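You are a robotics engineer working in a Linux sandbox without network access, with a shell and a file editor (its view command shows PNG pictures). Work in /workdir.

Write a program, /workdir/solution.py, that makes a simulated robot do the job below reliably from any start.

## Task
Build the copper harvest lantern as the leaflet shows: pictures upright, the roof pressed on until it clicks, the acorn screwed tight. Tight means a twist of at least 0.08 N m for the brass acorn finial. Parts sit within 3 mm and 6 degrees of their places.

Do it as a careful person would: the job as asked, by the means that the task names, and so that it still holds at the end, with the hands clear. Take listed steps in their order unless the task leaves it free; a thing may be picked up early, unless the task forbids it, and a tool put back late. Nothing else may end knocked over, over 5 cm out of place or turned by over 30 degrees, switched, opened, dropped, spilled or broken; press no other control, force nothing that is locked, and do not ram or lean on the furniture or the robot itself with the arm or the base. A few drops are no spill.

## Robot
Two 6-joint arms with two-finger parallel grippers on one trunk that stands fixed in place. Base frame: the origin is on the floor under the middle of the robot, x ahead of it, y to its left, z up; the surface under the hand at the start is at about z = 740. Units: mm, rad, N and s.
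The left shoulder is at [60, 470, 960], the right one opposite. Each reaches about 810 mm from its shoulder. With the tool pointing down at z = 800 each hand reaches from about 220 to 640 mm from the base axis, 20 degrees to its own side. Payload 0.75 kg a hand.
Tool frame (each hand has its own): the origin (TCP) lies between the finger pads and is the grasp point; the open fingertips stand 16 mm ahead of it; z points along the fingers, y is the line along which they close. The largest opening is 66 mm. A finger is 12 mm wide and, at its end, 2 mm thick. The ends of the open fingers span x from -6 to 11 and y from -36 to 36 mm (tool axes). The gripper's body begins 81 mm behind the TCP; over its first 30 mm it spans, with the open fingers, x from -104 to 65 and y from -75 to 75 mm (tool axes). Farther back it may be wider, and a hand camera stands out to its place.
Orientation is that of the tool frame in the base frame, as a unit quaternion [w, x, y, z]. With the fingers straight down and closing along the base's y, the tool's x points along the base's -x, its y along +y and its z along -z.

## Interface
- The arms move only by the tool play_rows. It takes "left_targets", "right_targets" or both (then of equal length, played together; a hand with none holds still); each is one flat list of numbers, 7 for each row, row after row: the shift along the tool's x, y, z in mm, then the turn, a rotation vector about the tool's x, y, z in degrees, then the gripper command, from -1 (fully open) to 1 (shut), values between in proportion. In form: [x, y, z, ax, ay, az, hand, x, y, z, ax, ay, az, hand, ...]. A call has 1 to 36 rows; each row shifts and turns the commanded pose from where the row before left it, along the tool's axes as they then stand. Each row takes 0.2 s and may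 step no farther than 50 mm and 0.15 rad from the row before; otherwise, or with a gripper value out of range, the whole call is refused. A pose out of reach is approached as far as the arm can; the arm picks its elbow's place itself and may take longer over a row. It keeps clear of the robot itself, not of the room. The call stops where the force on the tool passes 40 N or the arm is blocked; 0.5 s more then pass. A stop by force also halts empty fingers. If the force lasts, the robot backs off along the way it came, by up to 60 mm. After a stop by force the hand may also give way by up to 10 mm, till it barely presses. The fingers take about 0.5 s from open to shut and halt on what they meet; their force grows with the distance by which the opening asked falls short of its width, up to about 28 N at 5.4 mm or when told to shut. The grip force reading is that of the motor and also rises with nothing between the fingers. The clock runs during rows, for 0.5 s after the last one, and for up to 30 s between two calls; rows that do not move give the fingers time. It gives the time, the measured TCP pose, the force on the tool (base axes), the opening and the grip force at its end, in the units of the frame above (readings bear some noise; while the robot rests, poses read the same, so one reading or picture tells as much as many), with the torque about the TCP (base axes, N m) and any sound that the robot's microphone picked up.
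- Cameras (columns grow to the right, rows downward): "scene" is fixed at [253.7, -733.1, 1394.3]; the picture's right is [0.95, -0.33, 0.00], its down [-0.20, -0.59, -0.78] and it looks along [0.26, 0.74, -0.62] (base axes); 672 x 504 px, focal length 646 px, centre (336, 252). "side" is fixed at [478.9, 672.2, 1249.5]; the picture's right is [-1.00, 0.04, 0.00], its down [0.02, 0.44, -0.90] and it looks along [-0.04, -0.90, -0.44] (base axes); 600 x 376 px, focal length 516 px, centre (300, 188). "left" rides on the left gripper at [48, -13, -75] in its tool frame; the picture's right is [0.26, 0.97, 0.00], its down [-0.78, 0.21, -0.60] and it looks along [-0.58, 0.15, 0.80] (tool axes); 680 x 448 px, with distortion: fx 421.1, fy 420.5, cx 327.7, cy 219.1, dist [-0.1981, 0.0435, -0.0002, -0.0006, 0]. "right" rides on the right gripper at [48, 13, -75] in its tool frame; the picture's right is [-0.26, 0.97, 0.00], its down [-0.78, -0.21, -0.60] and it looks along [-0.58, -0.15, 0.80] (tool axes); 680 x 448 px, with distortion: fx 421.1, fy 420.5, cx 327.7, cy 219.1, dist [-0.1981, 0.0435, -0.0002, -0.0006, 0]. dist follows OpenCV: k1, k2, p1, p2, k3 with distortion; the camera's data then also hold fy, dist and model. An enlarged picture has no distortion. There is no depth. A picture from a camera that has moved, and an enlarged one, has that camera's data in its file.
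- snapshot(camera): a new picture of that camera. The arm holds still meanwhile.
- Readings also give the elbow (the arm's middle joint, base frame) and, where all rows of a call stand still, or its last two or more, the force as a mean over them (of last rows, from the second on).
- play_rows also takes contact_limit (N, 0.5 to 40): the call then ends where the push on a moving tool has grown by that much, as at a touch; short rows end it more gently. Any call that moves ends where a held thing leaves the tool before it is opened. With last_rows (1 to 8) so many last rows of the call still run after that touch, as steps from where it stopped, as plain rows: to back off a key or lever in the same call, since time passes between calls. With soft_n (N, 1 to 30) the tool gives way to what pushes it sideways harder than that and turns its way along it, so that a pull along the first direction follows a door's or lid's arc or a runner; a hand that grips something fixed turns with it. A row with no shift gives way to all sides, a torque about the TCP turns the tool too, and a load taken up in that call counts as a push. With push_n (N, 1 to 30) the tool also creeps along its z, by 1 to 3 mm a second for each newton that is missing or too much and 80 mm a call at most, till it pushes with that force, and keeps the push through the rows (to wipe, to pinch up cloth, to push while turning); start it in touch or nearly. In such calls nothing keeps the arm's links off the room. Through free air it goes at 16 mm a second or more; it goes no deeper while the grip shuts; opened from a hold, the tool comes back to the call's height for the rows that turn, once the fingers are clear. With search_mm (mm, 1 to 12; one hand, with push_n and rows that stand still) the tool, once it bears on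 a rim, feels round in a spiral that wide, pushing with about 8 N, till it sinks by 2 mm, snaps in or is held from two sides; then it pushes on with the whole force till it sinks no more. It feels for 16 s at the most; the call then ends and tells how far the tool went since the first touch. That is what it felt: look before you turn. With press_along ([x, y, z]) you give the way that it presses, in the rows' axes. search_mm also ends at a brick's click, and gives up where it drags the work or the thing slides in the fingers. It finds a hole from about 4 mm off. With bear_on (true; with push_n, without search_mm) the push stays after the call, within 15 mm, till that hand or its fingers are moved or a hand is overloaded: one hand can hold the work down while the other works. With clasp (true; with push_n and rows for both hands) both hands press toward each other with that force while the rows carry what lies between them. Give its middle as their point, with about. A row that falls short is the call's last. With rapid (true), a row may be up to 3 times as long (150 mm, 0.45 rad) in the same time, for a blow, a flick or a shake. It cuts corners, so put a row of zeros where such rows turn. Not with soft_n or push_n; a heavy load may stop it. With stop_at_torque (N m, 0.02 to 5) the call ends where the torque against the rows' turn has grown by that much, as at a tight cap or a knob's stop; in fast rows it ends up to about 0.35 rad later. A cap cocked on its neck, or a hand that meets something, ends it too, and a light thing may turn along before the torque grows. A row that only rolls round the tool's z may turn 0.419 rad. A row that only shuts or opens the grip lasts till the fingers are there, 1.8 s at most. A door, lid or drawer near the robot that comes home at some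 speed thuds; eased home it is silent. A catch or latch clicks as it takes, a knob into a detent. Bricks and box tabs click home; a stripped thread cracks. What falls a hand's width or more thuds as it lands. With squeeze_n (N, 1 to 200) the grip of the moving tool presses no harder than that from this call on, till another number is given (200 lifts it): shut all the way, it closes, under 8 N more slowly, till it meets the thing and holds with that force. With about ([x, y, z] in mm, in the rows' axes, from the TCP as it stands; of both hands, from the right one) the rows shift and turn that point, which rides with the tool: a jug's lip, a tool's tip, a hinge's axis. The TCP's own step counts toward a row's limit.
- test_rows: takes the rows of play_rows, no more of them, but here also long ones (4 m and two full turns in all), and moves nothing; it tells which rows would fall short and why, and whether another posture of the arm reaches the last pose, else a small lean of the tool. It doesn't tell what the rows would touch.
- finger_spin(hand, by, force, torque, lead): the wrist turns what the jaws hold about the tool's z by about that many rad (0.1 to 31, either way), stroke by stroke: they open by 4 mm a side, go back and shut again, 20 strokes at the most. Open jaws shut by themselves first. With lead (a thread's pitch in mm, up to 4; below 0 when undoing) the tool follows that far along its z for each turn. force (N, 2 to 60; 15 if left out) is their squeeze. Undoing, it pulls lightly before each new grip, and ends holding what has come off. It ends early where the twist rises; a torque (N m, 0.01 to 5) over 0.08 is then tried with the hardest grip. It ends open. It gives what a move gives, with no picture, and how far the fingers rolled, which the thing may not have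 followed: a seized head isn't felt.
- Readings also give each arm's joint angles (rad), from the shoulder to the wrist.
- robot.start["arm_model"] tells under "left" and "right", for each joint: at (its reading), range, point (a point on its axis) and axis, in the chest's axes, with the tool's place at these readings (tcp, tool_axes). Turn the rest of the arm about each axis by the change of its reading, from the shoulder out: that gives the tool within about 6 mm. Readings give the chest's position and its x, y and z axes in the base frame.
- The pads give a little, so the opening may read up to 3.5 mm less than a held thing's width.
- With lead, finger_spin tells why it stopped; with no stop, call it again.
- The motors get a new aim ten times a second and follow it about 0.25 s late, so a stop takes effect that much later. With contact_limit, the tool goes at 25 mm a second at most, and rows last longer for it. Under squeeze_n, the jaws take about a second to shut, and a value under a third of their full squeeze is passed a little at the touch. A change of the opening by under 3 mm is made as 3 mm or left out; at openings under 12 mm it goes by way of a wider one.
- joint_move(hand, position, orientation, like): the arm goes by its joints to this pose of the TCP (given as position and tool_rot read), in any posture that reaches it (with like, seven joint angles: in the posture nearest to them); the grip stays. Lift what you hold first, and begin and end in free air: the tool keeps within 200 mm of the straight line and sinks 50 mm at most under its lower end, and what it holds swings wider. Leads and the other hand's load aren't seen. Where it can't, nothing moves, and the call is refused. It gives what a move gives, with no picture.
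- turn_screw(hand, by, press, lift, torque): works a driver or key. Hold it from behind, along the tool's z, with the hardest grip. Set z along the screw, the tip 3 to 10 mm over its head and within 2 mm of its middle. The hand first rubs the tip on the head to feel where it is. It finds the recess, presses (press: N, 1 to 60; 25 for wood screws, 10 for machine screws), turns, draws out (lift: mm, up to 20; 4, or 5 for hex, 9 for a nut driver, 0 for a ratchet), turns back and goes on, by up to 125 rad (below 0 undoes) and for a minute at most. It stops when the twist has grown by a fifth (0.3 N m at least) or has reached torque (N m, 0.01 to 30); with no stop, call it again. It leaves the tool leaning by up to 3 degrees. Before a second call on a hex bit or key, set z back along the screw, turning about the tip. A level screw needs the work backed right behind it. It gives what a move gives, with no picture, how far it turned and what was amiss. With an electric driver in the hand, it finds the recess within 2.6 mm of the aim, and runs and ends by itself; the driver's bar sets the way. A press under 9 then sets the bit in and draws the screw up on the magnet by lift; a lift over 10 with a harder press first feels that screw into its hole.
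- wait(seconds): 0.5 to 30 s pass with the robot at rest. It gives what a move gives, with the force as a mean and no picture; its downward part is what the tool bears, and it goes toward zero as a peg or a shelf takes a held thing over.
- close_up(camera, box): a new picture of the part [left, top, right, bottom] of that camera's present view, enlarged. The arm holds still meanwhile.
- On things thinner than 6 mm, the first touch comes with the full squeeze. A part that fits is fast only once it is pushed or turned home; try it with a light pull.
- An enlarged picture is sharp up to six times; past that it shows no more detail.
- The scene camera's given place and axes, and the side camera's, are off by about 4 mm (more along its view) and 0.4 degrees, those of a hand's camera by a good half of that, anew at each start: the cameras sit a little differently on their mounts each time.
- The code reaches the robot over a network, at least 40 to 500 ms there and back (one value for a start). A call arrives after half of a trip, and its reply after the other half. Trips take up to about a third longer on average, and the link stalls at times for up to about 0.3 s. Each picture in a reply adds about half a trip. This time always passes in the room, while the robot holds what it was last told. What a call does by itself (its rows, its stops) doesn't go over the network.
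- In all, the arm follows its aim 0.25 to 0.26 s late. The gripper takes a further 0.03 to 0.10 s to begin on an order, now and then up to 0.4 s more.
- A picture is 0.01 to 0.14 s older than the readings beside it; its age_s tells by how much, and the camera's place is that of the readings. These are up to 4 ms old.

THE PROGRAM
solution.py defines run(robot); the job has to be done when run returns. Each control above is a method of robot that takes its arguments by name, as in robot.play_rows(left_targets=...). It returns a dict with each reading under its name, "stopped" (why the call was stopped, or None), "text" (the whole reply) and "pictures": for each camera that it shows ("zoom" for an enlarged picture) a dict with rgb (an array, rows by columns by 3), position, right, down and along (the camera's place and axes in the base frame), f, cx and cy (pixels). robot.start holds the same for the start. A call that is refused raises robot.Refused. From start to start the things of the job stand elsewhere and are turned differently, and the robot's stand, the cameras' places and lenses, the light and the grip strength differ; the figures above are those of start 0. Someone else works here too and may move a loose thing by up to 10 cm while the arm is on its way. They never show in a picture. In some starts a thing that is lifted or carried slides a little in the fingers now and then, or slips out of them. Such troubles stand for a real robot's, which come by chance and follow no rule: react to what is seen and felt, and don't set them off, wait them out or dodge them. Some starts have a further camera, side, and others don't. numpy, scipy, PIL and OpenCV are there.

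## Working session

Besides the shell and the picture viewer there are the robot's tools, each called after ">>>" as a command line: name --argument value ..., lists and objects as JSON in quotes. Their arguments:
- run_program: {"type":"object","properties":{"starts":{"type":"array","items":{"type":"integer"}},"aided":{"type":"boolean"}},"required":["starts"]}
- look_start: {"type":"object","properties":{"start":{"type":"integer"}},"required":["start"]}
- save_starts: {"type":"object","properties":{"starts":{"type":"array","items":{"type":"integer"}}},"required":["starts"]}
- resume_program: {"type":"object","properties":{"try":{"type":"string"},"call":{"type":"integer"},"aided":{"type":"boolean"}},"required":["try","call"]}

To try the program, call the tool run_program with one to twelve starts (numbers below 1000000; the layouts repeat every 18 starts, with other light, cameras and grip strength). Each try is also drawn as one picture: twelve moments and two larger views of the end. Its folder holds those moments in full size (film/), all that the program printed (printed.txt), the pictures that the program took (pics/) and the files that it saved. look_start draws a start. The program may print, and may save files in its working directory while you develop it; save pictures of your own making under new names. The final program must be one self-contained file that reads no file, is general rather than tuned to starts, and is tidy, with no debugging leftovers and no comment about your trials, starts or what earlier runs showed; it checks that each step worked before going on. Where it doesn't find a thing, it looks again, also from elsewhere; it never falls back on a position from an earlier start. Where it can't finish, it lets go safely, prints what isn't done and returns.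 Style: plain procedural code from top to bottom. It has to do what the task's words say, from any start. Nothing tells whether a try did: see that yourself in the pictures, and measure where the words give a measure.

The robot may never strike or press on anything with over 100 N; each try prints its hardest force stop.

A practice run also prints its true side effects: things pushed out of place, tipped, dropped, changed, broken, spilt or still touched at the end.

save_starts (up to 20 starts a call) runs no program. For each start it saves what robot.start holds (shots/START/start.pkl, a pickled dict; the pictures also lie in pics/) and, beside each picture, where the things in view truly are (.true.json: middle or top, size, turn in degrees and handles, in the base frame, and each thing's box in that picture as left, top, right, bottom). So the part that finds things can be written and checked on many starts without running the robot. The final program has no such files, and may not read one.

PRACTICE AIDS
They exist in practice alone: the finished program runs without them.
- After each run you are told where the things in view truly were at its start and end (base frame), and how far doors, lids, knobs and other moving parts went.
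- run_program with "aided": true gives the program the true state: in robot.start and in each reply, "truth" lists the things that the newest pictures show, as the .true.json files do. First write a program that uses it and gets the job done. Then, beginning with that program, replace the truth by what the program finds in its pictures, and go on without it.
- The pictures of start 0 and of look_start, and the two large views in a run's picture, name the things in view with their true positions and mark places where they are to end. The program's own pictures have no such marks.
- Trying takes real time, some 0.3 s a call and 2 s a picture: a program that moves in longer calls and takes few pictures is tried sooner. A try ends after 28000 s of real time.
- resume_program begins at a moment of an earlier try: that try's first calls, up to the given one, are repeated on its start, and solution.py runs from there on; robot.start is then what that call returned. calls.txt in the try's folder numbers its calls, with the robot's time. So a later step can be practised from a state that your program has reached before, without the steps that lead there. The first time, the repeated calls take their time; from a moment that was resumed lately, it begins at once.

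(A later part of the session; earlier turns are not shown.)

```bash
cd /workdir && cat src/75_tracking.py src/45_lodged.py
```

```text
# ---------------------------------------------------------------- keeping track of the things

IN_HAND = ([2, 0.7, 2], [0.008, 0.04, 0.008])
COARSE, FINE = (8, 5, 3.5, 2.5, 1.5, 1.2), (2.5, 1.5, 1.2)
SIDE_STEPS = {"hand": {0: (3.5, 7, 11), 2: (3.5, 7, 11), 3: (0.016,), 4: (0.05, 0.13)},
              "holder": {0: (3.5, 7, 11), 3: (0.035, 0.07)},
              "table": {0: (3,), 1: (3,)}, "lantern": {0: (3,), 1: (3,), 2: (3,)},
              "askew": {0: (4,), 1: (4,), 2: (4,), 3: (0.3,), 4: (0.3,), 5: (0.3,)}}


def place_at(thing, place):
    for rider in riders(thing):
        rider.pose = place @ inverse(thing.pose) @ rider.pose
    thing.pose = place


def refit(views, loose, reaches=COARSE):
    """Fits things to the views, each as far as the table, a slot or a hand leaves it free."""
    before, hands = [thing.pose for thing in loose], [arm for arm in arms.values() if arm.load is not None]
    for thing in loose:
        loosen_resting(thing)
    for arm in hands:
        loosen(arm.load, IN_HAND, tool_pose(arm))
    fit(views, loose, reaches=reaches)
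    for thing, old, new in zip(loose, before, [thing.pose for thing in loose]):
        thing.pose = old
        place_at(thing, new)
    for arm in hands:
        arm.load.held = inverse(tool_pose(arm)) @ arm.load.pose


def views_of(points, names):
    """Enlarged pictures of these points from those of the cameras that can see them."""
    views = []
    for name in names:
        view = present_view(name)
        seen = in_picture(view, pixels(view, points)) & ~behind_platform(view.pose[:3, 3], points)
        for arm in arms.values():
            if arm.name != name:
                seen &= ~blocked(arm_balls(arm, arm.q, arm.opening), view.pose[:3, 3], points)
        if seen.mean() > 0.3:
            views.append(close_up(name, points))
    return views


def locate(views, thing):
    """Fits a thing to the views. As a fit may catch on a parallel edge, it tries the neighbouring ones too."""
    def trial(place, reaches=FINE):
        copies = [copy_of(view) for view in views]
        place_at(thing, place)
        refit(copies, [thing], reaches)
        hits, total = evidence(copies, thing)
        return Record(pose=thing.pose, share=hits / total, merit=hits ** 2 / total)

    best = trial(thing.pose)
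    steps = [thing.pivot @ motion(sign * size * np.eye(6)[axis]) @ inverse(thing.pivot) for sign in SIGNS
             for axis, sizes in SIDE_STEPS[thing.where].items() for size in sizes]
    while best.share < 0.88:
        rival = max([trial(best.pose, COARSE)] + [trial(step @ best.pose) for step in steps], key=lambda one: one.merit)
        NOTE(f"{best.share:.2f} {rival.merit / (best.merit + 1e-9):.2f}")
        if rival.merit < 1.1 * best.merit + 1:
            break
        best = rival
    place_at(thing, best.pose)
    refit(views, [thing], FINE)


def measure_load(arm, views, base=None):
    """Measures how a thing lies in the fingers, where it may have slid, and where its base is."""
    CASE("load", views, arm.name, base and base.name)
    thing = arm.load
    start = thing.pose  # dev
    if base is not None:
        before = base.pose  # dev
        locate(views, base)
        print("   base", between(before, base.pose) * DEG, support(views, base), NOTES())
        expect_seen(views, base)
    locate(views, thing)
    refit(views, [thing] if base is None else [base, thing], FINE)
    print("   load", between(start, thing.pose) * DEG, support(views, thing), *[f"{v.camera.name} {support([v], thing):.2f}" for v in views], NOTES())
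    KEEP(views)


def lose_track(thing):
    """Notes that a thing has to be sought anew, and with it the holder or the frame that it was in."""
    if thing.where == "lantern":
        things["frame"].astray, thing.seat = True, inverse(things["frame"].pose) @ thing.pose
    elif thing.where == "holder":
        things["holder"].astray = True
    thing.where, thing.astray = "table", True


def expect_seen(views, thing):
    """Raises the alarm if the views ought to show a thing and do not."""
    if evidence(views, thing)[1] > 30 and showing(views, thing) < FAIR:
        KEEP(views)
        lose_track(thing)
        raise Trouble(f"the {thing.name} is not where it was")


def sits_at(views, thing, place):
    """Whether the views show a part down in its seat in the lantern, which guides it sideways."""
    trial = Record(**{**vars(thing), "pose": place, "where": "lantern"})
    locate(views, trial)
    print("   seated", thing.name, between(place, trial.pose) * DEG, showing(views, trial), own_colour(views, trial), NOTES())
    is_there = showing(views, trial) > max(FAIR, 0.76 - own_colour(views, trial))
    return is_there and trial.pose[2, 3] < place[2, 3] + 2.5 and alike(thing.shape, place, trial.pose, 8, 0.07)


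def with_riders(thing):
    """A stand-in for a thing together with all that rides on it."""
    solids = [solid(carry(inverse(thing.pose) @ rider.pose, one.corners))
              for rider in riders(thing) for one in rider.shape.bulk]
    group = moved(thing, thing.pose)
    if solids:
        group.shape = make_shape(thing.shape.solids + solids, thing.shape.colour, 1)
    return group


def empty_slots():
    taken = [pane.pose[:3, 3] for pane in riders(things["holder"])]
    slots = [things["holder"].pose @ shift(0, y, SLOT_FLOOR) for y in SLOTS]
    return [slot for slot in slots if all(length(slot[:3, 3] - spot) > 25 for spot in taken)]


def try_lodgings(thing, flat, views):
    """Weighs a round thing's best pose on the table against those askew; gives how well it shows, how and where."""
    def fitted(place, where, count, reaches=FINE):
        trial = Record(**{**vars(thing), "pose": place, "where": where})
        trial.views = [copy_of(view) for view in best_views(trial, views, count)]
        refit(trial.views, [trial], reaches)
        trial.quality = showing(trial.views, trial)
        return trial

    best = fitted(flat, "table", 6)
    if best.quality < 0.78:
        trials = [fitted(place, "askew", 4, (2.5, 2.5, 2.5, *FINE)) for place in likely_lodgings(thing, views)]
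        for trial in sorted(trials, key=lambda one: -one.quality)[:2]:
            locate(trial.views, trial)
            rival = fitted(trial.pose, "askew", 6)
            best = max(best, rival, key=lambda one: one.quality + 0.08 * (one.where == "table"))
    return best.quality, best.pose, best.where


def find_again(thing, views):
    """Seeks a thing, with what rides on it: in its seat, in the holder's slots, on the table and on others."""
    if thing.seat is not None:
        place = things["frame"].pose @ thing.seat
        if sits_at(best_views(moved(thing, place), views, 4), thing, place):
            thing.pose, thing.where, thing.astray = place, "lantern", False
            return
    group, carried = with_riders(thing), riders(thing)
    for rider in carried:
        del things[rider.name]
    as_before = [thing.pose] if carry(thing.pose, thing.shape.skin)[:, 2].min() < TABLE + 4 else []
    found = [(*try_places(group, as_before + likely_places(group, views), views), "table")]
    if thing.kind in PANE_HALF:
        found += [(*try_places(thing, [slot], views, IN_SLOT, slot), "holder") for slot in empty_slots()]
    if thing.shape.turns == 0:
        found = [try_lodgings(thing, found[0][1], views)]
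    things.update({rider.name: rider for rider in carried})
    quality, place, where = max(found, key=lambda one: one[0])
    print("   find again", thing.name, quality, place[:3, 3], where)
    if quality > FAIR:
        if thing.shape.turns == 2 and is_upright(place) and place[:3, 0] @ thing.pose[:3, 0] < 0:
            place = place @ spin(z=np.pi)
        place_at(thing, place)
        thing.where, thing.astray = where, False


def is_gone(thing, views):
    """Whether the views ought to show a thing that stands on the table, and do not."""
    shown = sum((m.weight * m.outer).sum() for m in match_all(views, [thing], 2.6))
    quality = try_places(thing, [thing.pose], views, pivot=pose(middle(thing)))[0]
    NOTE(f"{thing.name[:5]} {shown:.0f} {quality:.2f}")
    return shown > 20 and quality < 0.35 * shown / (shown + 6)


def check_table():
    """Makes sure that the things are still where they were, and seeks those that are not."""
    views = [snapshot(name) for name in fixed_cameras()]
    for thing in things.values():
        thing.astray = thing.astray or (thing.where == "table" and is_gone(thing, views))
    print("   table:", NOTES())
    views = []
    for turn in TURNS:
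        astray = [thing for thing in things.values() if thing.astray]
        if astray:
            views = views[-14:] + look_around(turn)
            for thing in sorted(astray, key=lambda thing: (thing.kind not in ("frame", "holder"), -thing.shape.radius)):
                find_again(thing, views)
    for thing in things.values():
        if thing.astray:
            raise Trouble(f"the {thing.name} is not to be found")


def watch_postures(arm, points):
    """Postures from which the hand's camera has these points in view, the best first."""
    centre, tools, costs = points.mean(0), [], []
    for bearing, height, distance, turn in product(ROUND, np.radians([12, 25, 40]), (230, 290, 370, 470),
                                                   np.radians([0, 45, -45, 90, -90, 180])):
        gaze = pose(centre) @ spin(z=bearing) @ spin(x=-np.pi / 2 - height) @ spin(z=np.pi + turn)
        tools.append(gaze @ shift(z=-distance) @ inverse(arm.mount))
        costs.append(distance / 80 + abs(height - 0.4))
    postures = joints_for(arm, np.array(tools))
    costs = costs + strain(postures) + 0.3 * np.abs(postures - arm.q).max(1)
    return [(costs[k], postures[k]) for k in np.argsort(costs) if costs[k] < np.inf]


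def post_watch(arm, points, busy):
    """Places a hand to watch these points, across the scene camera's view and clear of the other hand's busy poses."""
    busy, centre, best = joints_for(arm.other, np.array(busy)), points.mean(0), (np.inf, arm.rest)
    balls = arm_balls(arm.other, busy[0], arm.other.opening)
    around = [thing for thing in standing() if length(middle(thing)[:2] - centre[:2]) > 70]
    for cost, q in watch_postures(arm, points):
        if cost > best[0]:
            break
        tool = tool_pose(arm, q)
        eye, gap = (tool @ arm.mount)[:3, 3], min(arm_gap(arm, q, other_q) for other_q in busy)
        if gap > 30 and hand_clearance(tool, WIDEST, things.values()) > 25:
            unseen = blocked(balls, eye, points) | hidden_by(around, eye, points) | behind_platform(eye, points)
            cost += 8 * unseen.mean()
            cost += 1.5 * (unit((eye - centre)[:2]) @ unit((cameras["scene"].eye - centre)[:2])) ** 2
            best = min(best, (cost, q), key=lambda choice: choice[0])
    if np.abs(best[1] - arm.q).max() > 0.1:
        travel(arm, best[1])


# ---------------------------------------------------------------- finding what has fallen onto other things

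LEVELS = np.arange(TABLE, TABLE + 175, CELL)
PALETTE_FROM, PALETTE_STEP, PALETTE_SIZE = np.array([-2.4, -0.3, -0.3]), np.array([0.15, 0.06, 0.06]), (22, 32, 32)


def palette_cells(colours):
    cells = np.clip((colours - PALETTE_FROM) / PALETTE_STEP, 0, np.array(PALETTE_SIZE) - 1)
    return tuple(np.moveaxis(cells.astype(int), -1, 0))


def colours_at(views, points, others):
    """The colours that the views show at those of the points that the other things do not hide."""
    colours = [sample(tint(view), pixels(view, points))[0, in_sight(view, points, others)] for view in views]
    return np.vstack([np.empty((0, 3))] + colours)


def learn_colours(views):
    """Notes for each thing how far each colour speaks for it (0 to 1), and not for the table or another thing."""
    def palette(points, others):
        counts = np.zeros(PALETTE_SIZE)
        np.add.at(counts, palette_cells(colours_at(views, points, others)), 1)
        return ndimage.gaussian_filter(counts / (1 + counts.sum()), 1)

    palettes = {name: palette(carry(thing.pose, some_body_points(thing.shape, 600)), others_than(thing))
                for name, thing in things.items()}
    palettes["table"] = 3 * palette(TABLE_POINTS[::5], things.values())
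    for name, thing in things.items():
        rival = np.max([counts for other, counts in palettes.items() if other != name], axis=0)
        thing.palette = (palettes[name] / (palettes[name] + rival + 1e-4)).astype(np.float32)


def own_colour(views, thing):
    """How far the colours within a thing's outline speak for it (0 to 1)."""
    colours = colours_at(views, carry(thing.pose, some_body_points(thing.shape, 200)), others_than(thing))
    return thing.palette[palette_cells(colours)].sum() / (len(colours) + 10)


def depth_map(view, others):
    """For each pixel, how far the line of sight is free of the robot and of these things."""
    points = np.vstack([carry(other.pose, other.shape.body) for other in others])
    points = points[in_picture(view, pixels(view, points))]
    depths = 2000 * (1 - view.robot)
    np.minimum.at(depths, tuple(pixels(view, points).astype(int).T[::-1]), length(points - view.pose[:3, 3]))
    return cv2.erode(depths, np.ones((3, 3)))


def colour_field(thing, views):
    """For each cell of the space over the table, how far the views that see it speak for the thing."""
    others = [other for other in others_than(thing) if not other.astray]
    votes, voters = np.zeros((2, len(AREA_X), len(AREA_Y), len(LEVELS)), np.float32)
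    for view in views:
        x, y, z = view.pose[:3, 3]
        image = np.dstack([thing.palette[palette_cells(tint(view))], depth_map(view, others)])
        ground = np.hypot(AREA_X[:, None] - x, AREA_Y - y)
        for k, level in enumerate(LEVELS):
            laid = plane_map(view, image, level)
            seen = laid[..., 1] > np.hypot(ground, level - z)
            votes[..., k] += seen * laid[..., 0]
            voters[..., k] += seen
    return votes / (voters + 2)


def likely_lodgings(thing, views, count=10, tries=800):
    """The poses, at any height and slant, at which most of a round thing's body would show its colours."""
    shape, field, corner = thing.shape, colour_field(thing, views), np.array([AREA_X[0], AREA_Y[0], TABLE])
    body = some_body_points(shape, 80) - shape.centre

    def scores(centres, turns):
        points = centres[:, None] + body @ turns.transpose(0, 2, 1)
        return ndimage.map_coordinates(field, ((points - corner) / CELL).T, order=1).mean(0)

    seeds = chance.choice(np.argpartition(-field.ravel(), 1500)[:1500], tries)
    turns = Rotation.from_quat(chance.normal(size=(tries, 4))).as_matrix()
    centres = corner + CELL * np.transpose(np.unravel_index(seeds, field.shape)) - turns @ body[0]
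    best = scores(centres, turns)
    for spread in np.geomspace(9, 1, 70):
        new_centres = centres + chance.normal(0, spread, (tries, 3))
        new_turns = Rotation.from_rotvec(chance.normal(0, spread / 20, (tries, 3))).as_matrix() @ turns
        new = scores(new_centres, new_turns)
        better = new > best
        centres[better], turns[better], best[better] = new_centres[better], new_turns[better], new[better]
    places = []
    for k, sign in product(np.argsort(-best)[:200], SIGNS):
        x, y, z = sign * turns[k, :, 2]
        slant = spin(z=np.arctan2(y, x)) @ spin(y=np.arctan2(np.hypot(x, y), z))
        place = pose(centres[k]) @ slant @ pose(-shape.centre)
        if (z > 0 or thing.kind != "ring") and not any(alike(shape, place, other, 8, 0.4) for other in places):
            places.append(place)
    return places[:count]
```

```bash
cd /workdir && cat dev/build.py; sed -n 1,60p dev/pics.py; cat dev/keep.py; ls dev; sed -n 1,5p runs/045_start138/calls.txt; grep -n "close_up\|snapshot" runs/045_start138/calls.txt | sed -n 1,140p | cut -c1-110 | tail -70
```

```text
import glob,sys,re
parts=[open(f).read() for f in sorted(glob.glob('/workdir/src/[0-9]*.py'))]
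s=''.join(parts)
if 'final' not in sys.argv:
    extra=[open('/workdir/dev/'+a+'.py').read() for a in sys.argv[1:]]
    s='import os; os.environ["OMP_NUM_THREADS"]=os.environ["OPENBLAS_NUM_THREADS"]="1"\n'+s+''.join(extra)+open('/workdir/dev/hooks.py').read()
else:
    debug=re.compile(r'^\s*(print\("   |print\("(drag|aside|frame|press)",|print\(thing\.name|NOTE\(|KEEP\(|SAVE\(|CASE\()|# dev$')
    s='\n'.join(l for l in s.split('\n') if not debug.search(l)).rstrip()+'\n'
open('/workdir/solution.py','w').write(s); print(len(s.splitlines()),'lines')
"""python3 dev/pics.py RUNDIR cols width name...  -> /tmp/m.png"""
import sys,cv2,glob
sys.path.insert(0,'/workdir/dev'); from mont import montage
d=glob.glob(f'/workdir/runs/{sys.argv[1]}*')[0]; ims=[]
for n in sys.argv[4:]:
    f=glob.glob(f'{d}/pics/{int(n):03d}_*.png')[0]; im=cv2.imread(f)
    w=int(sys.argv[3]); s=min(w/im.shape[1],0.8*w/im.shape[0]); im=cv2.resize(im,None,fx=s,fy=s,interpolation=cv2.INTER_AREA)
    im=cv2.copyMakeBorder(im,0,0,0,w-im.shape[1],0); cv2.putText(im,f.split('/')[-1][:-4],(4,16),0,.5,(0,255,255),1); ims.append(im)
montage(ims,int(sys.argv[2]),rgb=False)
def KEEP(views):
    ims=[]
    for v in views:
        im=(v.rgb-12).clip(0,255).astype(np.uint8).copy()
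        for t in things.values():
            o=outline(v,t)
            for u,k in zip(pixels(v,carry(t.pose,o.points)),o.outer): cv2.circle(im,tuple(np.round(u*8).astype(int)),9,(0,255,0) if k else (0,255,255),-1,cv2.LINE_AA,3)
        s=min(480/im.shape[1],400/im.shape[0]); im=cv2.resize(im,None,fx=s,fy=s,interpolation=cv2.INTER_AREA)
        ims.append(np.pad(im,((0,400-im.shape[0]),(0,480-im.shape[1]),(0,0))))
    if ims: cv2.imwrite(f"fit_{robot.n:03d}.jpg",np.hstack(ims)[...,::-1])
DEG = np.array([1, 1, 1, 57.3, 57.3, 57.3])
def TILT(T): return int(round(np.degrees(np.arccos(np.clip(-T[2,2],-1,1)))))
_notes=[]
def NOTE(s): _notes.append(s)
def NOTES(): s=' | '.join(_notes); _notes.clear(); return s
def SAVE(k): print('STEP',k,STEPS[k][0]); save_state()
def CASE(kind, views, *names):
    save_state(f'state_{robot.n:03d}.pkl'); open('cases.txt','a').write(repr((kind, robot.n, [v.n for v in views], names))+'\n')
__pycache__
ac.py
ba.py
build.py
cal2.pkl
cal5.pkl
case.py
cases_old.py
d2.py
d3.py
d4.py
d5.py
d6.py
dbg.py
drops.py
ed.py
ev.py
fit3.pkl
fits.py
hooks.py
ja.py
jb.py
jl.py
keep.py
kin.py
lay
lay.py
lint.py
lodge.py
lodge2.py
lodge3.py
lodge4.py
lodge5.py
mk.sh
mont.py
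mot.py
o2.txt
o5.txt
off1.py
off2.py
off3.py
off4.py
pics.py
pl.py
pl2.py
pl3.py
refine.py
replay.py
rp.py
seat.py
seatcol.py
sh.py
shapes.py
st.py
sum.sh
sv.py
sym.py
t1.py
t10.py
t2.py
t3.py
t4.py
t5.py
t6.py
t7.py
t8.py
t9.py
up.py
vis.py
x_a.py
x_args.py
x_b.py
x_c.py
x_drop.py
x_end.py
x_frame.py
x_seed.py
x_shove.py
x_slip.py
x_survey.py
1 5.2 s play_rows
2 6.2 s joint_move
3 12.6 s play_rows
4 13.5 s joint_move
5 13.6 s snapshot
169:169 364.9 s snapshot
171:171 371.2 s snapshot
173:173 373.9 s snapshot
175:175 379.4 s snapshot
177:177 384.7 s snapshot
180:180 400.9 s snapshot
181:181 401.1 s close_up
182:182 401.4 s close_up
189:189 410.4 s snapshot
190:190 410.6 s close_up
191:191 410.8 s close_up
208:208 434.7 s snapshot
209:209 434.9 s close_up
210:210 435.1 s close_up
211:211 436.5 s snapshot
212:212 436.7 s snapshot
216:216 455.9 s snapshot
217:217 456.1 s close_up
218:218 456.3 s close_up
219:219 456.5 s close_up
223:223 461.0 s snapshot
224:224 461.2 s close_up
225:225 461.4 s close_up
226:226 461.6 s close_up
235:235 479.6 s close_up
236:236 479.8 s close_up
237:237 480.0 s close_up
238:238 480.2 s close_up
245:245 493.4 s close_up
246:246 493.6 s close_up
247:247 493.8 s close_up
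248:248 494.0 s close_up
256:256 505.6 s close_up
257:257 505.8 s close_up
258:258 506.0 s close_up
259:259 506.2 s close_up
262:262 512.4 s close_up
263:263 512.6 s close_up
264:264 512.8 s close_up
265:265 513.0 s close_up
274:274 527.2 s close_up
275:275 527.5 s close_up
276:276 527.6 s close_up
277:277 527.8 s close_up
278:278 528.5 s snapshot
279:279 528.7 s snapshot
282:282 541.2 s snapshot
283:283 541.4 s close_up
284:284 541.6 s close_up
285:285 541.8 s close_up
290:290 547.8 s snapshot
291:291 548.0 s close_up
292:292 548.2 s close_up
293:293 548.4 s close_up
303:303 567.3 s close_up
304:304 567.5 s close_up
305:305 567.7 s close_up
306:306 567.9 s close_up
312:312 580.0 s close_up
313:313 580.2 s close_up
314:314 580.4 s close_up
315:315 580.6 s close_up
323:323 595.2 s close_up
324:324 595.4 s close_up
325:325 595.6 s close_up
326:326 595.8 s close_up
328:328 602.7 s close_up
329:329 602.9 s close_up
330:330 603.1 s close_up
331:331 603.3 s close_up
```

```bash
cd /workdir && cat src/40_vision.py
```

```text
# ---------------------------------------------------------------- pictures

VIEW_PLAY = ([0.4] * 3, [0.001] * 3)
ON_TABLE = ([8, 8, 0.3], [0.002, 0.002, 0.15])
GOOD, FAIR = 0.62, 0.5
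TABLE_POINTS = np.array(list(product(range(230, 680, 8), range(-450, 550, 8), [TABLE])))


def camera_pose(view, error=None):
    camera = view.camera
    error = camera.error.value if error is None else error
    if camera.name not in arms:
        return view.given @ motion(error)
    return tool_pose(camera, view.q, error) @ motion(error[12:]) @ camera.mount


def pixels(view, points):
    seen = (points - view.pose[:3, 3]) @ view.pose[:3, :3]
    return seen[..., :2] / np.maximum(seen[..., 2:], 1) * view.focal + view.centre


def in_picture(view, spots, border=4):
    return ((spots > border) & (spots < view.size - 1 - border)).all(-1)


def sample(image, spots):
    spots = np.atleast_3d(spots.astype(np.float32).T).T
    return cv2.remap(image, spots[..., 0], spots[..., 1], cv2.INTER_LINEAR, borderMode=cv2.BORDER_REPLICATE)


def table_colour(view):
    """The colour of the table: what is bright and cool among the pixels where the table must be."""
    spots = pixels(view, TABLE_POINTS)
    seen = np.log(sample(view.rgb, spots[in_picture(view, spots)])[0])
    seen = seen[seen.mean(1) > np.percentile(seen.mean(1), 92) - 0.45]
    warmth = seen[:, 0] - seen[:, 2]
    return np.median(seen[warmth <= np.percentile(warmth, 60)], axis=0)


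def tint(view):
    """Each pixel's brightness, red over green and green over blue, as logarithms against the table."""
    return cv2.transform(np.log(view.rgb) - view.camera.table, np.array([[1 / 3] * 3, [1, -1, 0], [0, 1, -1]]))


def make_view(name, picture):
    """A picture without distortion with its camera, where it shows the robot, and where its colours cool off."""
    camera = cameras[name]
    rgb = np.asarray(picture["rgb"], np.float32)
    view = Record(camera=camera, given=picture_pose(picture), play=unknown(*VIEW_PLAY), size=np.array(rgb.shape[1::-1]),
                  focal=np.array([picture["f"], picture.get("fy", picture["f"])]),
                  centre=np.array([picture["cx"], picture["cy"]]) - 0.5)
    if "dist" in picture:
        lens = np.array([[view.focal[0], 0, view.centre[0]], [0, view.focal[1], view.centre[1]], [0, 0, 1]])
        rgb = cv2.undistort(rgb, lens, np.array(picture["dist"], float))
    if name in arms:
        view.q = read_joints(camera, inverse(camera.offset) @ view.given @ inverse(camera.mount))
    view.pose = camera_pose(view)
    view.rgb = cv2.GaussianBlur(rgb, (0, 0), 0.8) + 12
    if camera.table is None:
        camera.table, camera.wide = table_colour(view), view
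    colours = tint(view)
    warmth = colours[..., 1] + colours[..., 2]
    view.robot = ((colours[..., 0] < -0.7) & (warmth < 0.3)).astype(np.float32)
    blur = max(1.2, 1.8 * view.focal[0] / length(view.pose[:3, 3] - (420, 0, TABLE)))
    cooling = -blur * np.dstack(np.gradient(cv2.GaussianBlur(warmth * (1 - view.robot), (0, 0), blur))[::-1])
    view.cooling = (cooling / (length(cooling)[..., None] + 0.05)).astype(np.float32)
    return view


def snapshot(name):
    return make_view(name, robot.snapshot(camera=name)["pictures"][name])


def present_view(name):
    """A camera's whole field of view as it is placed now, without a picture."""
    wide = cameras[name].wide
    view = Record(camera=wide.camera, given=wide.given, q=arms[name].q if name in arms else None,
                  focal=wide.focal, centre=wide.centre, size=wide.size)
    view.pose = camera_pose(view)
    return view


def close_up(name, points, margin=25):
    """An enlarged picture that shows these points with a margin in mm."""
    view = present_view(name)
    spots = pixels(view, points)
    reach = margin * view.focal[0] / length(points.mean(0) - view.pose[:3, 3])
    box = np.r_[np.clip(spots.min(0) - reach, 0, view.size - 60), np.clip(spots.max(0) + reach, 60, view.size)]
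    box[2:] = np.maximum(box[2:], box[:2] + 60)
    return make_view(name, robot.close_up(camera=name, box=box.round().astype(int).tolist())["pictures"]["zoom"])


# ---------------------------------------------------------------- fitting shapes to edges

def hidden(solids, eye, points, beyond=-0.4):
    """Which lines of sight from the eye to the points, and so far beyond, pass through a solid."""
    rays, ends = unit(points - eye), length(points - eye) + beyond
    result = np.zeros(len(points), bool)
    for one in solids:
        centre = one.centre - eye
        near = np.nonzero(~result & (centre @ centre - (rays @ centre) ** 2 < one.radius ** 2))[0]
        if len(near):
            rate = rays[near] @ one.planes[:, :3].T + 1e-12
            meet = -(one.planes[:, :3] @ eye + one.planes[:, 3] + 0.05) / rate
            result[near] = (np.where(rate < 0, meet, 0).max(1)
                            < np.minimum(np.where(rate > 0, meet, np.inf).min(1), ends[near]))
    return result


def hidden_by(others, eye, points, beyond=-0.4):
    result = np.zeros(len(points), bool)
    rays = unit(points - eye)
    for other in others:
        centre = middle(other) - eye
        near = np.nonzero(~result & (centre @ centre - (rays @ centre) ** 2 < other.shape.radius ** 2))[0]
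        if len(near):
            back = inverse(other.pose)
            result[near] = hidden(other.shape.bulk, carry(back, eye), carry(back, points[near]), beyond)
    return result


def others_than(thing):
    return [other for other in things.values() if other.name != thing.name]


def outline(view, thing):
    """The thing's edge points that the view should show, with their normals in the picture."""
    edges, solids = thing.shape.edges, thing.shape.bulk
    eye = carry(inverse(thing.pose), view.pose[:3, 3])
    rays = unit(eye - edges.points)
    first, second = (rays * edges.first).sum(1), (rays * edges.second).sum(1)
    rim = (first > 0) != (second > 0)
    points = carry(thing.pose, edges.points)
    index = np.nonzero((rim | ((first > 0.1) & (second > 0.1) & edges.sharp))
                       & in_picture(view, pixels(view, points)))[0]
    index = index[::1 + len(index) // 900]
    outward = edges.first + edges.second
    index = index[~hidden(solids, eye, edges.points[index] + 0.1 * outward[index])]
    index = index[~hidden_by(others_than(thing), view.pose[:3, 3], points[index])]
    rays, outward = rays[index], outward[index]
    across = np.cross(edges.along[index], rays)
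    weight = edges.weight[index] * length(across)
    across = unit(np.where(edges.sharp[index, None], across * np.sign((across * outward).sum(1))[:, None],
                           outward - (outward * rays).sum(1)[:, None] * rays))
    outer = rim[index] & ~hidden(solids, eye, edges.points[index] + 1.5 * across, 2000)
    return Record(view=view, thing=thing, points=edges.points[index], outer=outer, weight=weight,
                  normals=unit((across @ thing.pose[:3, :3].T @ view.pose[:3, :3])[:, :2]),
                  scale=view.focal[0] / length(eye - thing.shape.centre))


def match(view, thing, reach):
    """Seeks each edge point along its normal, up to reach mm away; None if too little shows.

    From afar only the outer edges count, where the thing's warm colour gives way to a cooler one.
    """
    found = outline(view, thing)
    if len(found.points) < 8:
        return None
    spots, normals = pixels(view, carry(thing.pose, found.points)), found.normals
    found.weight = found.weight * (sample(view.robot, spots - normals * max(2, found.scale))[0] < 0.5)
    span = int(np.ceil(max(2, reach * found.scale)))
    steps = np.arange(-span - 2, span + 3)
    lines = spots[:, None] + steps[:, None] * normals[:, None]
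    sideways = normals[:, None, ::-1] * [-1.5, 1.5]
    colours = (sample(view.rgb, lines - sideways) + sample(view.rgb, lines) + sample(view.rgb, lines + sideways)) / 3
    rise = length(colours[:, 2:] - colours[:, :-2]) / 2 / colours.mean((1, 2))[:, None]
    if reach > 2.5:
        warmth = np.log(colours[..., 0] / colours[..., 2])
        cooling = (warmth[:, :-2] - warmth[:, 2:]) / 2
        rise = np.where(cooling > 0.012, np.minimum(rise, 6 * cooling), 0) * found.outer[:, None]
    peaks = (rise[:, 1:-1] >= rise[:, :-2]) & (rise[:, 1:-1] > rise[:, 2:])
    merit = peaks * np.sqrt(rise[:, 1:-1]) * np.exp(-(steps[2:-2] / span) ** 2)
    best = merit.argmax(1)
    before, top, after = (rise[np.arange(len(best)), best + k] for k in range(3))
    fraction = np.clip((before - after) / np.minimum(2 * (before + after) - 4 * top, -1e-9), -0.5, 0.5)
    found.offsets = steps[2:-2][best] + fraction
    found.spots = spots + found.offsets[:, None] * normals
    found.strength = (merit.max(1) > 0) * np.clip((top - 0.02) / 0.05, 0, 1)
    found.reach = reach
    return found


def loosen(thing, sigma=ON_TABLE, pivot=None):
    """Lets the next fit move the thing, by about sigma along and about the axes of the pivot."""
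    thing.play = unknown(*sigma)
    thing.pivot = pose(middle(thing)) if pivot is None else pivot
    thing.prior = inverse(thing.pivot) @ thing.pose
    return thing


def adjust(matches, loose, calibrating=False):
    """One step of least squares on the loose things, the views and, if asked, the calibration."""
    views = list({id(m.view): m.view for m in matches}.values())
    unknowns = [item.play for item in loose + views] + [c.error for c in cameras.values() if calibrating]
    ends = np.cumsum([len(u.sigma) for u in unknowns])
    columns = {id(u): np.arange(end - len(u.sigma), end) for u, end in zip(unknowns, ends)}
    firmness = np.concatenate([1 / u.sigma ** 2 for u in unknowns])
    chains = {}
    for view in views:
        firmness[columns[id(view.play)]] /= 1 + np.sum((view.play.value / view.play.sigma) ** 2) / 30
        chains[id(view)] = chain = np.zeros((6, ends[-1]))
        chain[:, columns[id(view.play)]] = np.eye(6)
        if calibrating:
            error, here = view.camera.error, camera_pose(view)
            chain[:, columns[id(error)]] = slopes(lambda e: between(here, camera_pose(view, e)), error.value)
    normal, pull = np.diag(firmness), firmness * np.concatenate([u.value for u in unknowns])
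    for m in matches:
        view, thing = m.view, m.thing
        seen = carry(inverse(view.pose) @ thing.pose, m.points)
        miss = ((seen[:, :2] / seen[:, 2:] * view.focal + view.centre - m.spots) * m.normals).sum(1)
        gain = m.normals * view.focal / seen[:, 2:]
        gain = np.c_[gain, -(gain * seen[:, :2]).sum(1) / seen[:, 2]]
        rows, chain = -np.c_[gain, np.cross(seen, gain)], chains[id(view)]
        if any(thing is other for other in loose):
            to_pivot = inverse(thing.pivot) @ view.pose
            gain = gain @ to_pivot[:3, :3].T
            rows = np.c_[rows, gain, np.cross(carry(to_pivot, seen), gain)]
            chain = np.r_[chain, np.eye(ends[-1])[columns[id(thing.play)]]]
        noise = max(0.5, 0.25 * m.scale)
        tolerance = max(1.5 * noise, 0.4 * m.reach * m.scale)
        weight = m.weight * m.strength / (1 + (miss / tolerance) ** 2) ** 2 / (8 * noise ** 2)
        normal += chain.T @ (rows.T @ (rows * weight[:, None])) @ chain
        pull += chain.T @ (rows.T @ (weight * miss))
    step = np.linalg.solve(normal, pull)
    for u in unknowns:
        u.value = u.value - step[columns[id(u)]]
    for thing in loose:
        thing.pose = thing.pivot @ motion(thing.play.value) @ thing.prior
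    for view in views:
        view.pose = camera_pose(view) @ motion(view.play.value)


def match_all(views, shown, reach):
    matches = (match(view, thing, reach) for view in views for thing in shown)
    return [m for m in matches if m is not None]


def fit(views, loose, fixed=(), reaches=(6, 4, 2.5, 1.5, 1.2)):
    """Moves the loose things onto the edges in the views; the fixed ones only steady the views."""
    for reach in reaches:
        matches = match_all(views, [*loose, *fixed], reach)
        for _ in range(2 if matches else 0):
            adjust(matches, loose)


def agreement(views, shown):
    """The share of the things' outer edges in sight that the pictures bear out."""
    hits, total = 0.0, 6.0
    for m in match_all(views, shown, 2.6):
        weight = m.weight * m.outer
        hits += (weight * np.minimum(2 * m.strength, 1))[np.abs(m.offsets) < max(1.0, 0.8 * m.scale)].sum()
        total += weight.sum()
    return hits / total


def evidence(views, thing):
    """How many of the thing's edge points, inner ones too, lie on edges in the views, and how many show."""
    hits, total = 0.0, 6.0
    for m in match_all(views, [thing], 1.2):
        hits += (m.weight * np.minimum(2 * m.strength, 1))[np.abs(m.offsets) < max(0.8, 0.5 * m.scale)].sum()
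        total += m.weight.sum()
    return hits, total


def support(views, thing):
    hits, total = evidence(views, thing)
    return hits / total


def showing(views, thing):
    """How well the views show a thing: by its outer edges against the table, or by all its edges."""
    return max(agreement(views, [thing]), support(views, thing))


# ---------------------------------------------------------------- finding things

CELL = 4.0
AREA_X, AREA_Y = np.arange(188, 760, CELL), np.arange(-580, 620, CELL)


def plane_map(view, image, z):
    """The image laid onto the level plane at this height, a pixel for each cell of the area."""
    cells = np.array([[0, CELL, AREA_X[0]], [CELL, 0, AREA_Y[0]], [0, 0, z]]) - np.outer(view.pose[:3, 3], [0, 0, 1])
    lens = np.array([[view.focal[0], 0, view.centre[0]], [0, view.focal[1], view.centre[1]], [0, 0, 1]])
    warp = lens @ view.pose[:3, :3].T @ cells
    laid = cv2.warpPerspective(image, warp, (len(AREA_Y), len(AREA_X)), flags=cv2.INTER_LINEAR | cv2.WARP_INVERSE_MAP)
    ahead = warp[2, 0] * np.arange(len(AREA_Y)) + warp[2, 1] * np.arange(len(AREA_X))[:, None] + warp[2, 2] > 30
    return laid * ahead[..., None]


def likeness(view, thing):
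    """For each pixel, how far it speaks for the thing (-1 to 1), and whether it could show it."""
    def near(colour, spread):
        return np.exp(-0.5 * (((colours - np.float32(colour)) / np.float32(spread)) ** 2).sum(-1))

    colours = tint(view)
    own = near(thing.shape.colour, (0.4, 0.12, 0.17))
    share = own / (own + 3 * near((-0.15, 0, 0), (0.35, 0.05, 0.06)) + 0.06)
    free = 1 - view.robot
    for other in others_than(thing):
        for one in other.shape.bulk:
            corners = pixels(view, carry(other.pose, one.corners))
            if in_picture(view, corners, -300).all():
                cv2.fillConvexPoly(free, cv2.convexHull(corners.round().astype(np.int32)), 0)
    return np.dstack([(2 * share - 1) * free, free]).astype(np.float32)


def likely_places(thing, views, count=7):
    """The poses on the table at which most of the thing's body would show its colour."""
    shape, images, levels, guesses = thing.shape, [likeness(view, thing) for view in views], {}, []
    body = np.r_[some_body_points(shape, 60), shape.skin[::max(1, len(shape.skin) // 40)]]
    for rest in shape.rests:
        round_one = shape.turns == 0 and rest[2, 2] > 0.9
        for yaw in np.radians([0] if round_one else np.arange(0, 360 / max(shape.turns, 1), 10)):
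            score = 0
            for x, y, z in carry(spin(z=yaw) @ rest, body):
                z = 6 * round(z / 6)
                if z not in levels:
                    both = sum(plane_map(view, image, TABLE + z) for view, image in zip(views, images))
                    levels[z] = np.pad(both[..., 0] / (both[..., 1] + 0.2 + 0.15 * len(views)), 30, constant_values=-1)
                i, j = 30 + round(x / CELL), 30 + round(y / CELL)
                score = score + levels[z][i:i + len(AREA_X), j:j + len(AREA_Y)]
            peaks = (score == ndimage.maximum_filter(score, 7)) & (score > -0.2 * len(body)) & (score != 0)
            for i, j in np.argwhere(peaks):
                guesses.append((score[i, j], on_table(AREA_X[i], AREA_Y[j], yaw) @ rest))
    places = []
    for _, place in sorted(guesses, key=lambda guess: -guess[0])[:400]:
        if not any(alike(shape, place, other, 14, 0.45) for other in places):
            places.append(place)
    return places[:count]


def gap_between(shape, a, b):
    """By how many mm and rad two poses of a shape differ, leaving its symmetry aside."""
    distance = length(carry(a, shape.centre) - carry(b, shape.centre))
    if shape.turns == 0:
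        return distance, np.arccos(np.clip(a[:3, 2] @ b[:3, 2], -1, 1))
    return distance, min(length(between(a @ spin(z=yaw), b)[3:]) for yaw in (0, np.pi)[:shape.turns])


def alike(shape, a, b, distance, angle):
    gap = gap_between(shape, a, b)
    return gap[0] < distance and gap[1] < angle


def in_sight(view, points, others):
    """Which points the view shows, with neither the robot nor these things in the way."""
    spots = pixels(view, points)
    return in_picture(view, spots) & (sample(view.robot, spots)[0] < 0.5) & ~hidden_by(others, view.pose[:3, 3], points)


def best_views(thing, views, count=3):
    """The views that show the most of the thing, in the most detail."""
    def merit(view):
        share = in_sight(view, points, others_than(thing)).mean()
        return share ** 2 * view.focal[0] / length(middle(thing) - view.pose[:3, 3])

    points = carry(thing.pose, thing.shape.skin[::1 + len(thing.shape.skin) // 40])
    return sorted(views, key=merit, reverse=True)[:count]


def outer_edges(view, thing, most=150):
    """An even sample of the thing's outer edge points in the room, and their normals in the view."""
    found = outline(view, thing)
    odds = found.weight * found.outer
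    keep = np.random.default_rng(0).random(len(odds)) < odds * most / max(most, odds.sum())
    return carry(thing.pose, found.points[keep]), found.normals[keep]


def nudge(thing, views, step):
    """Shifts and turns a thing on the table to where its warm colour ends along its outline."""
    centre, shifts = middle(thing), step * np.array(list(product(range(-4, 5), range(-4, 5), [0])))
    upright_round = thing.shape.turns == 0 and thing.pose[2, 2] > 0.9
    yaws = np.zeros(1) if upright_round else np.arange(-4, 5) * min(0.13, step / thing.shape.radius * 1.5)
    scores = np.zeros((len(yaws), len(shifts))) - 0.001 * length(shifts) - 0.01 * np.abs(yaws)[:, None]
    for view in views:
        points, normals = outer_edges(view, thing)
        for k, yaw in enumerate(yaws if len(points) > 4 else []):
            shifted = carry(spin(z=yaw), points - centre) + centre + shifts[:, None]
            scores[k] += (sample(view.cooling, pixels(view, shifted)) * normals).sum((1, 2))
    k, i = np.unravel_index(scores.argmax(), scores.shape)
    thing.pose = pose(centre + shifts[i]) @ spin(z=yaws[k]) @ pose(-centre) @ thing.pose


def copy_of(view, slack=1):
    """A view that a trial fit may shift, by so many times its usual play, without harm to the original."""
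    return Record(**{**vars(view), "play": Record(value=view.play.value, sigma=slack * view.play.sigma)})


def try_places(thing, places, views, sigma=ON_TABLE, pivot=None, reaches=(4, 3, 2, 1.5)):
    """Fits the thing from each of these poses; gives the best agreement and its pose."""
    results = [(0.0, thing.pose)]
    apart = [other for other in others_than(thing) if not other.astray and pivot is None]
    for place in places:
        trial = moved(thing, place)
        copies = [copy_of(view, 2) for view in best_views(trial, views)]
        for step in (3.5, 1.5) if pivot is None else ():
            nudge(trial, copies, step)
        fit(copies, [loosen(trial, sigma, pivot)], reaches=reaches)
        if distance_to(apart, np.maximum(carry(trial.pose, trial.shape.skin), (-np.inf, -np.inf, TABLE + 8))) > -5:
            results.append((agreement(copies, [trial]), trial.pose))
    return max(results, key=lambda result: result[0])


def find(name, kind, views, least=FAIR):
    """Seeks a thing all over the table and notes it if it is there."""
    thing = new_thing(name, kind, np.eye(4))
    quality, thing.pose = try_places(thing, likely_places(thing, views), views)
    if quality > least:
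        things[name] = thing
    return quality > least
```

```bash
cd /workdir && sed -n 326,385p runs/045_start138/calls.txt | tr '\n' ';'; ls runs/045_start138/pics | grep png | sed -n 120,175p | tr '\n' ' '; cat dev/hooks.py; cat dev/x_seed.py
```

```text
326 595.8 s close_up;327 602.6 s play_rows;328 602.7 s close_up;329 602.9 s close_up;330 603.1 s close_up;331 603.3 s close_up;332 609.9 s play_rows;333 611.2 s play_rows;334 612.4 s play_rows;335 613.6 s play_rows;336 614.9 s play_rows;337 616.1 s play_rows;338 617.3 s play_rows;339 617.4 s close_up;340 617.6 s close_up;341 617.8 s close_up;342 618.0 s close_up;343 622.7 s play_rows;344 625.3 s play_rows;345 626.5 s play_rows;346 627.8 s play_rows;347 629.0 s play_rows;348 630.2 s play_rows;349 631.6 s play_rows;350 632.8 s play_rows;351 633.8 s play_rows;352 634.9 s wait;353 636.8 s play_rows;354 639.2 s play_rows;355 640.2 s play_rows;356 640.4 s close_up;357 640.6 s close_up;358 640.8 s close_up;359 641.0 s close_up;360 643.0 s wait;361 644.0 s play_rows;362 645.0 s play_rows;363 645.1 s snapshot;364 645.3 s snapshot;365 651.0 s play_rows;366 658.8 s play_rows;367 658.9 s snapshot;368 659.1 s snapshot;369 667.2 s play_rows;370 668.5 s play_rows;371 668.6 s snapshot;372 672.1 s play_rows;373 672.3 s snapshot;374 678.5 s play_rows;375 678.6 s snapshot;376 681.3 s play_rows;377 681.4 s snapshot;378 686.8 s play_rows;379 686.9 s snapshot;380 692.1 s play_rows;381 692.2 s snapshot;382 698.4 s play_rows;383 706.4 s play_rows;384 706.5 s snapshot;385 710.1 s play_rows;1161_right.png 1163_right.png 1165_scene.png 1166_side.png 1168_left.png 116_right.png 1170_left.png 1172_left.png 1174_left.png 1176_left.png 1178_left.png 1181_right.png 1183_right.png 1185_right.png 1187_right.png 1189_right.png 118_right.png 1191_right.png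 1193_scene.png 1194_side.png 1196_left.png 1198_left.png 1200_left.png 1202_left.png 1204_left.png 1206_left.png 1209_right.png 120_right.png 1211_right.png 1213_right.png 1215_right.png 1217_right.png 1219_right.png 1221_scene.png 1222_side.png 1225_left.png 1227_left.png 1229_left.png 1231_left.png 1233_left.png 1235_left.png 1239_right.png 123_right.png 1241_right.png 1243_right.png 1245_right.png 1247_right.png 1249_right.png 125_right.png 127_right.png 133_left.png 134_zoom.png 135_zoom.png 140_left.png 141_zoom.png 142_zoom.png 

# ---------------------------------------------------------------- development only
import pickle as _pickle, time as _time, traceback as _tb
class _Tape:
    def __init__(s, r): s.r = r; s.start = r.start; s.Refused = r.Refused; s.f = open('tape.pkl', 'wb'); s.n = 0; s.put('start', {}, r.start)
    def put(s, name, kw, reply):
        reply = dict(reply)
        if 'pictures' in reply:
            reply['pictures'] = {k: {**p, 'rgb': None} for k, p in reply['pictures'].items()}
        reply.pop('truth', None); _pickle.dump((name, {k: (len(v) if k.endswith('targets') else v) for k, v in kw.items()}, reply), s.f); s.f.flush()
    def __getattr__(s, name):
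        def call(**kw):
            s.n += 1
            try: reply = getattr(s.r, name)(**kw)
            except s.Refused as e: s.put(name, kw, {'refused': str(e)}); raise
            if reply.get('stopped') or 'force' in reply.get('text', '').split('time_s')[0]: print('STOP', name, reply.get('stopped'), reply['text'][:160].replace('\n', ' / '), [f.name for f in _tb.extract_stack()[-8:-1]])
            s.put(name, kw, reply); return reply
        return call
_run = run
import builtins as _b
_log = open('log.txt', 'a') if not os.environ.get('NOLOG') else None
def print(*a):
    a = [round(float(x), 2) if isinstance(x, (float, np.floating)) else x for x in a]
    _b.print(f"[{getattr(robot, 'n', 0)}]", *a, file=_log, flush=True)
def run(r):
    np.set_printoptions(precision=2, suppress=True, linewidth=200)
    cv2.setNumThreads(1); t = _time.process_time()
    try: _run(r if type(r).__name__ == 'Replay' else _Tape(r))
    except Exception as e: print(_tb.format_exc()); _b.print('CRASH', repr(e)[:150])
    print('cpu', round(_time.process_time() - t))
def save_state(path=None):
    import copy
    keep = [(c, c.wide) for c in cameras.values()]; shapes = [(t, t.shape) for t in things.values()]
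    for c, w in keep: c.wide = Record(camera=c, given=w.given, focal=w.focal, centre=w.centre, size=w.size)
    for t, _ in shapes: t.shape = None
    _pickle.dump((arms, cameras, things), open(path or f'state_{robot.n:03d}.pkl', 'wb'))
    for c, w in keep: c.wide = w
    for t, s in shapes: t.shape = s
def load_state(r, run, n):
    global robot
    import glob
    robot = r
    for table, saved in zip((arms, cameras, things), _pickle.load(open(glob.glob(f'/workdir/runs/{run}*/state_{n:03d}.pkl')[0], 'rb'))):
        table.clear(); table.update(saved)
    for t in things.values(): t.shape = SHAPES[t.kind]; t.stops = getattr(t, "stops", [])
_make_view = make_view
def make_view(name, picture):
    v = _make_view(name, picture); v.n = getattr(robot, 'n', 0); return v


SEED, EXTRA = 1000, ()
```

```bash
cd /workdir && ls runs/045_start138/pics | grep png | sort -n | awk -F_ '$1>320 && $1<400' | tr '\n' ' '
```

```text
321_zoom.png 326_left.png 327_zoom.png 328_zoom.png 329_zoom.png 340_zoom.png 341_zoom.png 342_zoom.png 343_zoom.png 349_zoom.png 350_zoom.png 351_zoom.png 352_zoom.png 361_zoom.png 362_zoom.png 363_zoom.png 364_zoom.png 366_zoom.png 367_zoom.png 368_zoom.png 369_zoom.png 377_zoom.png 378_zoom.png 379_zoom.png 380_zoom.png 395_zoom.png 396_zoom.png 397_zoom.png 398_zoom.png 
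```

```bash
cd /workdir && python3 dev/pics.py 045_start138 4 380 377 378 379 380 395 396 397 398
```

```text
(no output)
```

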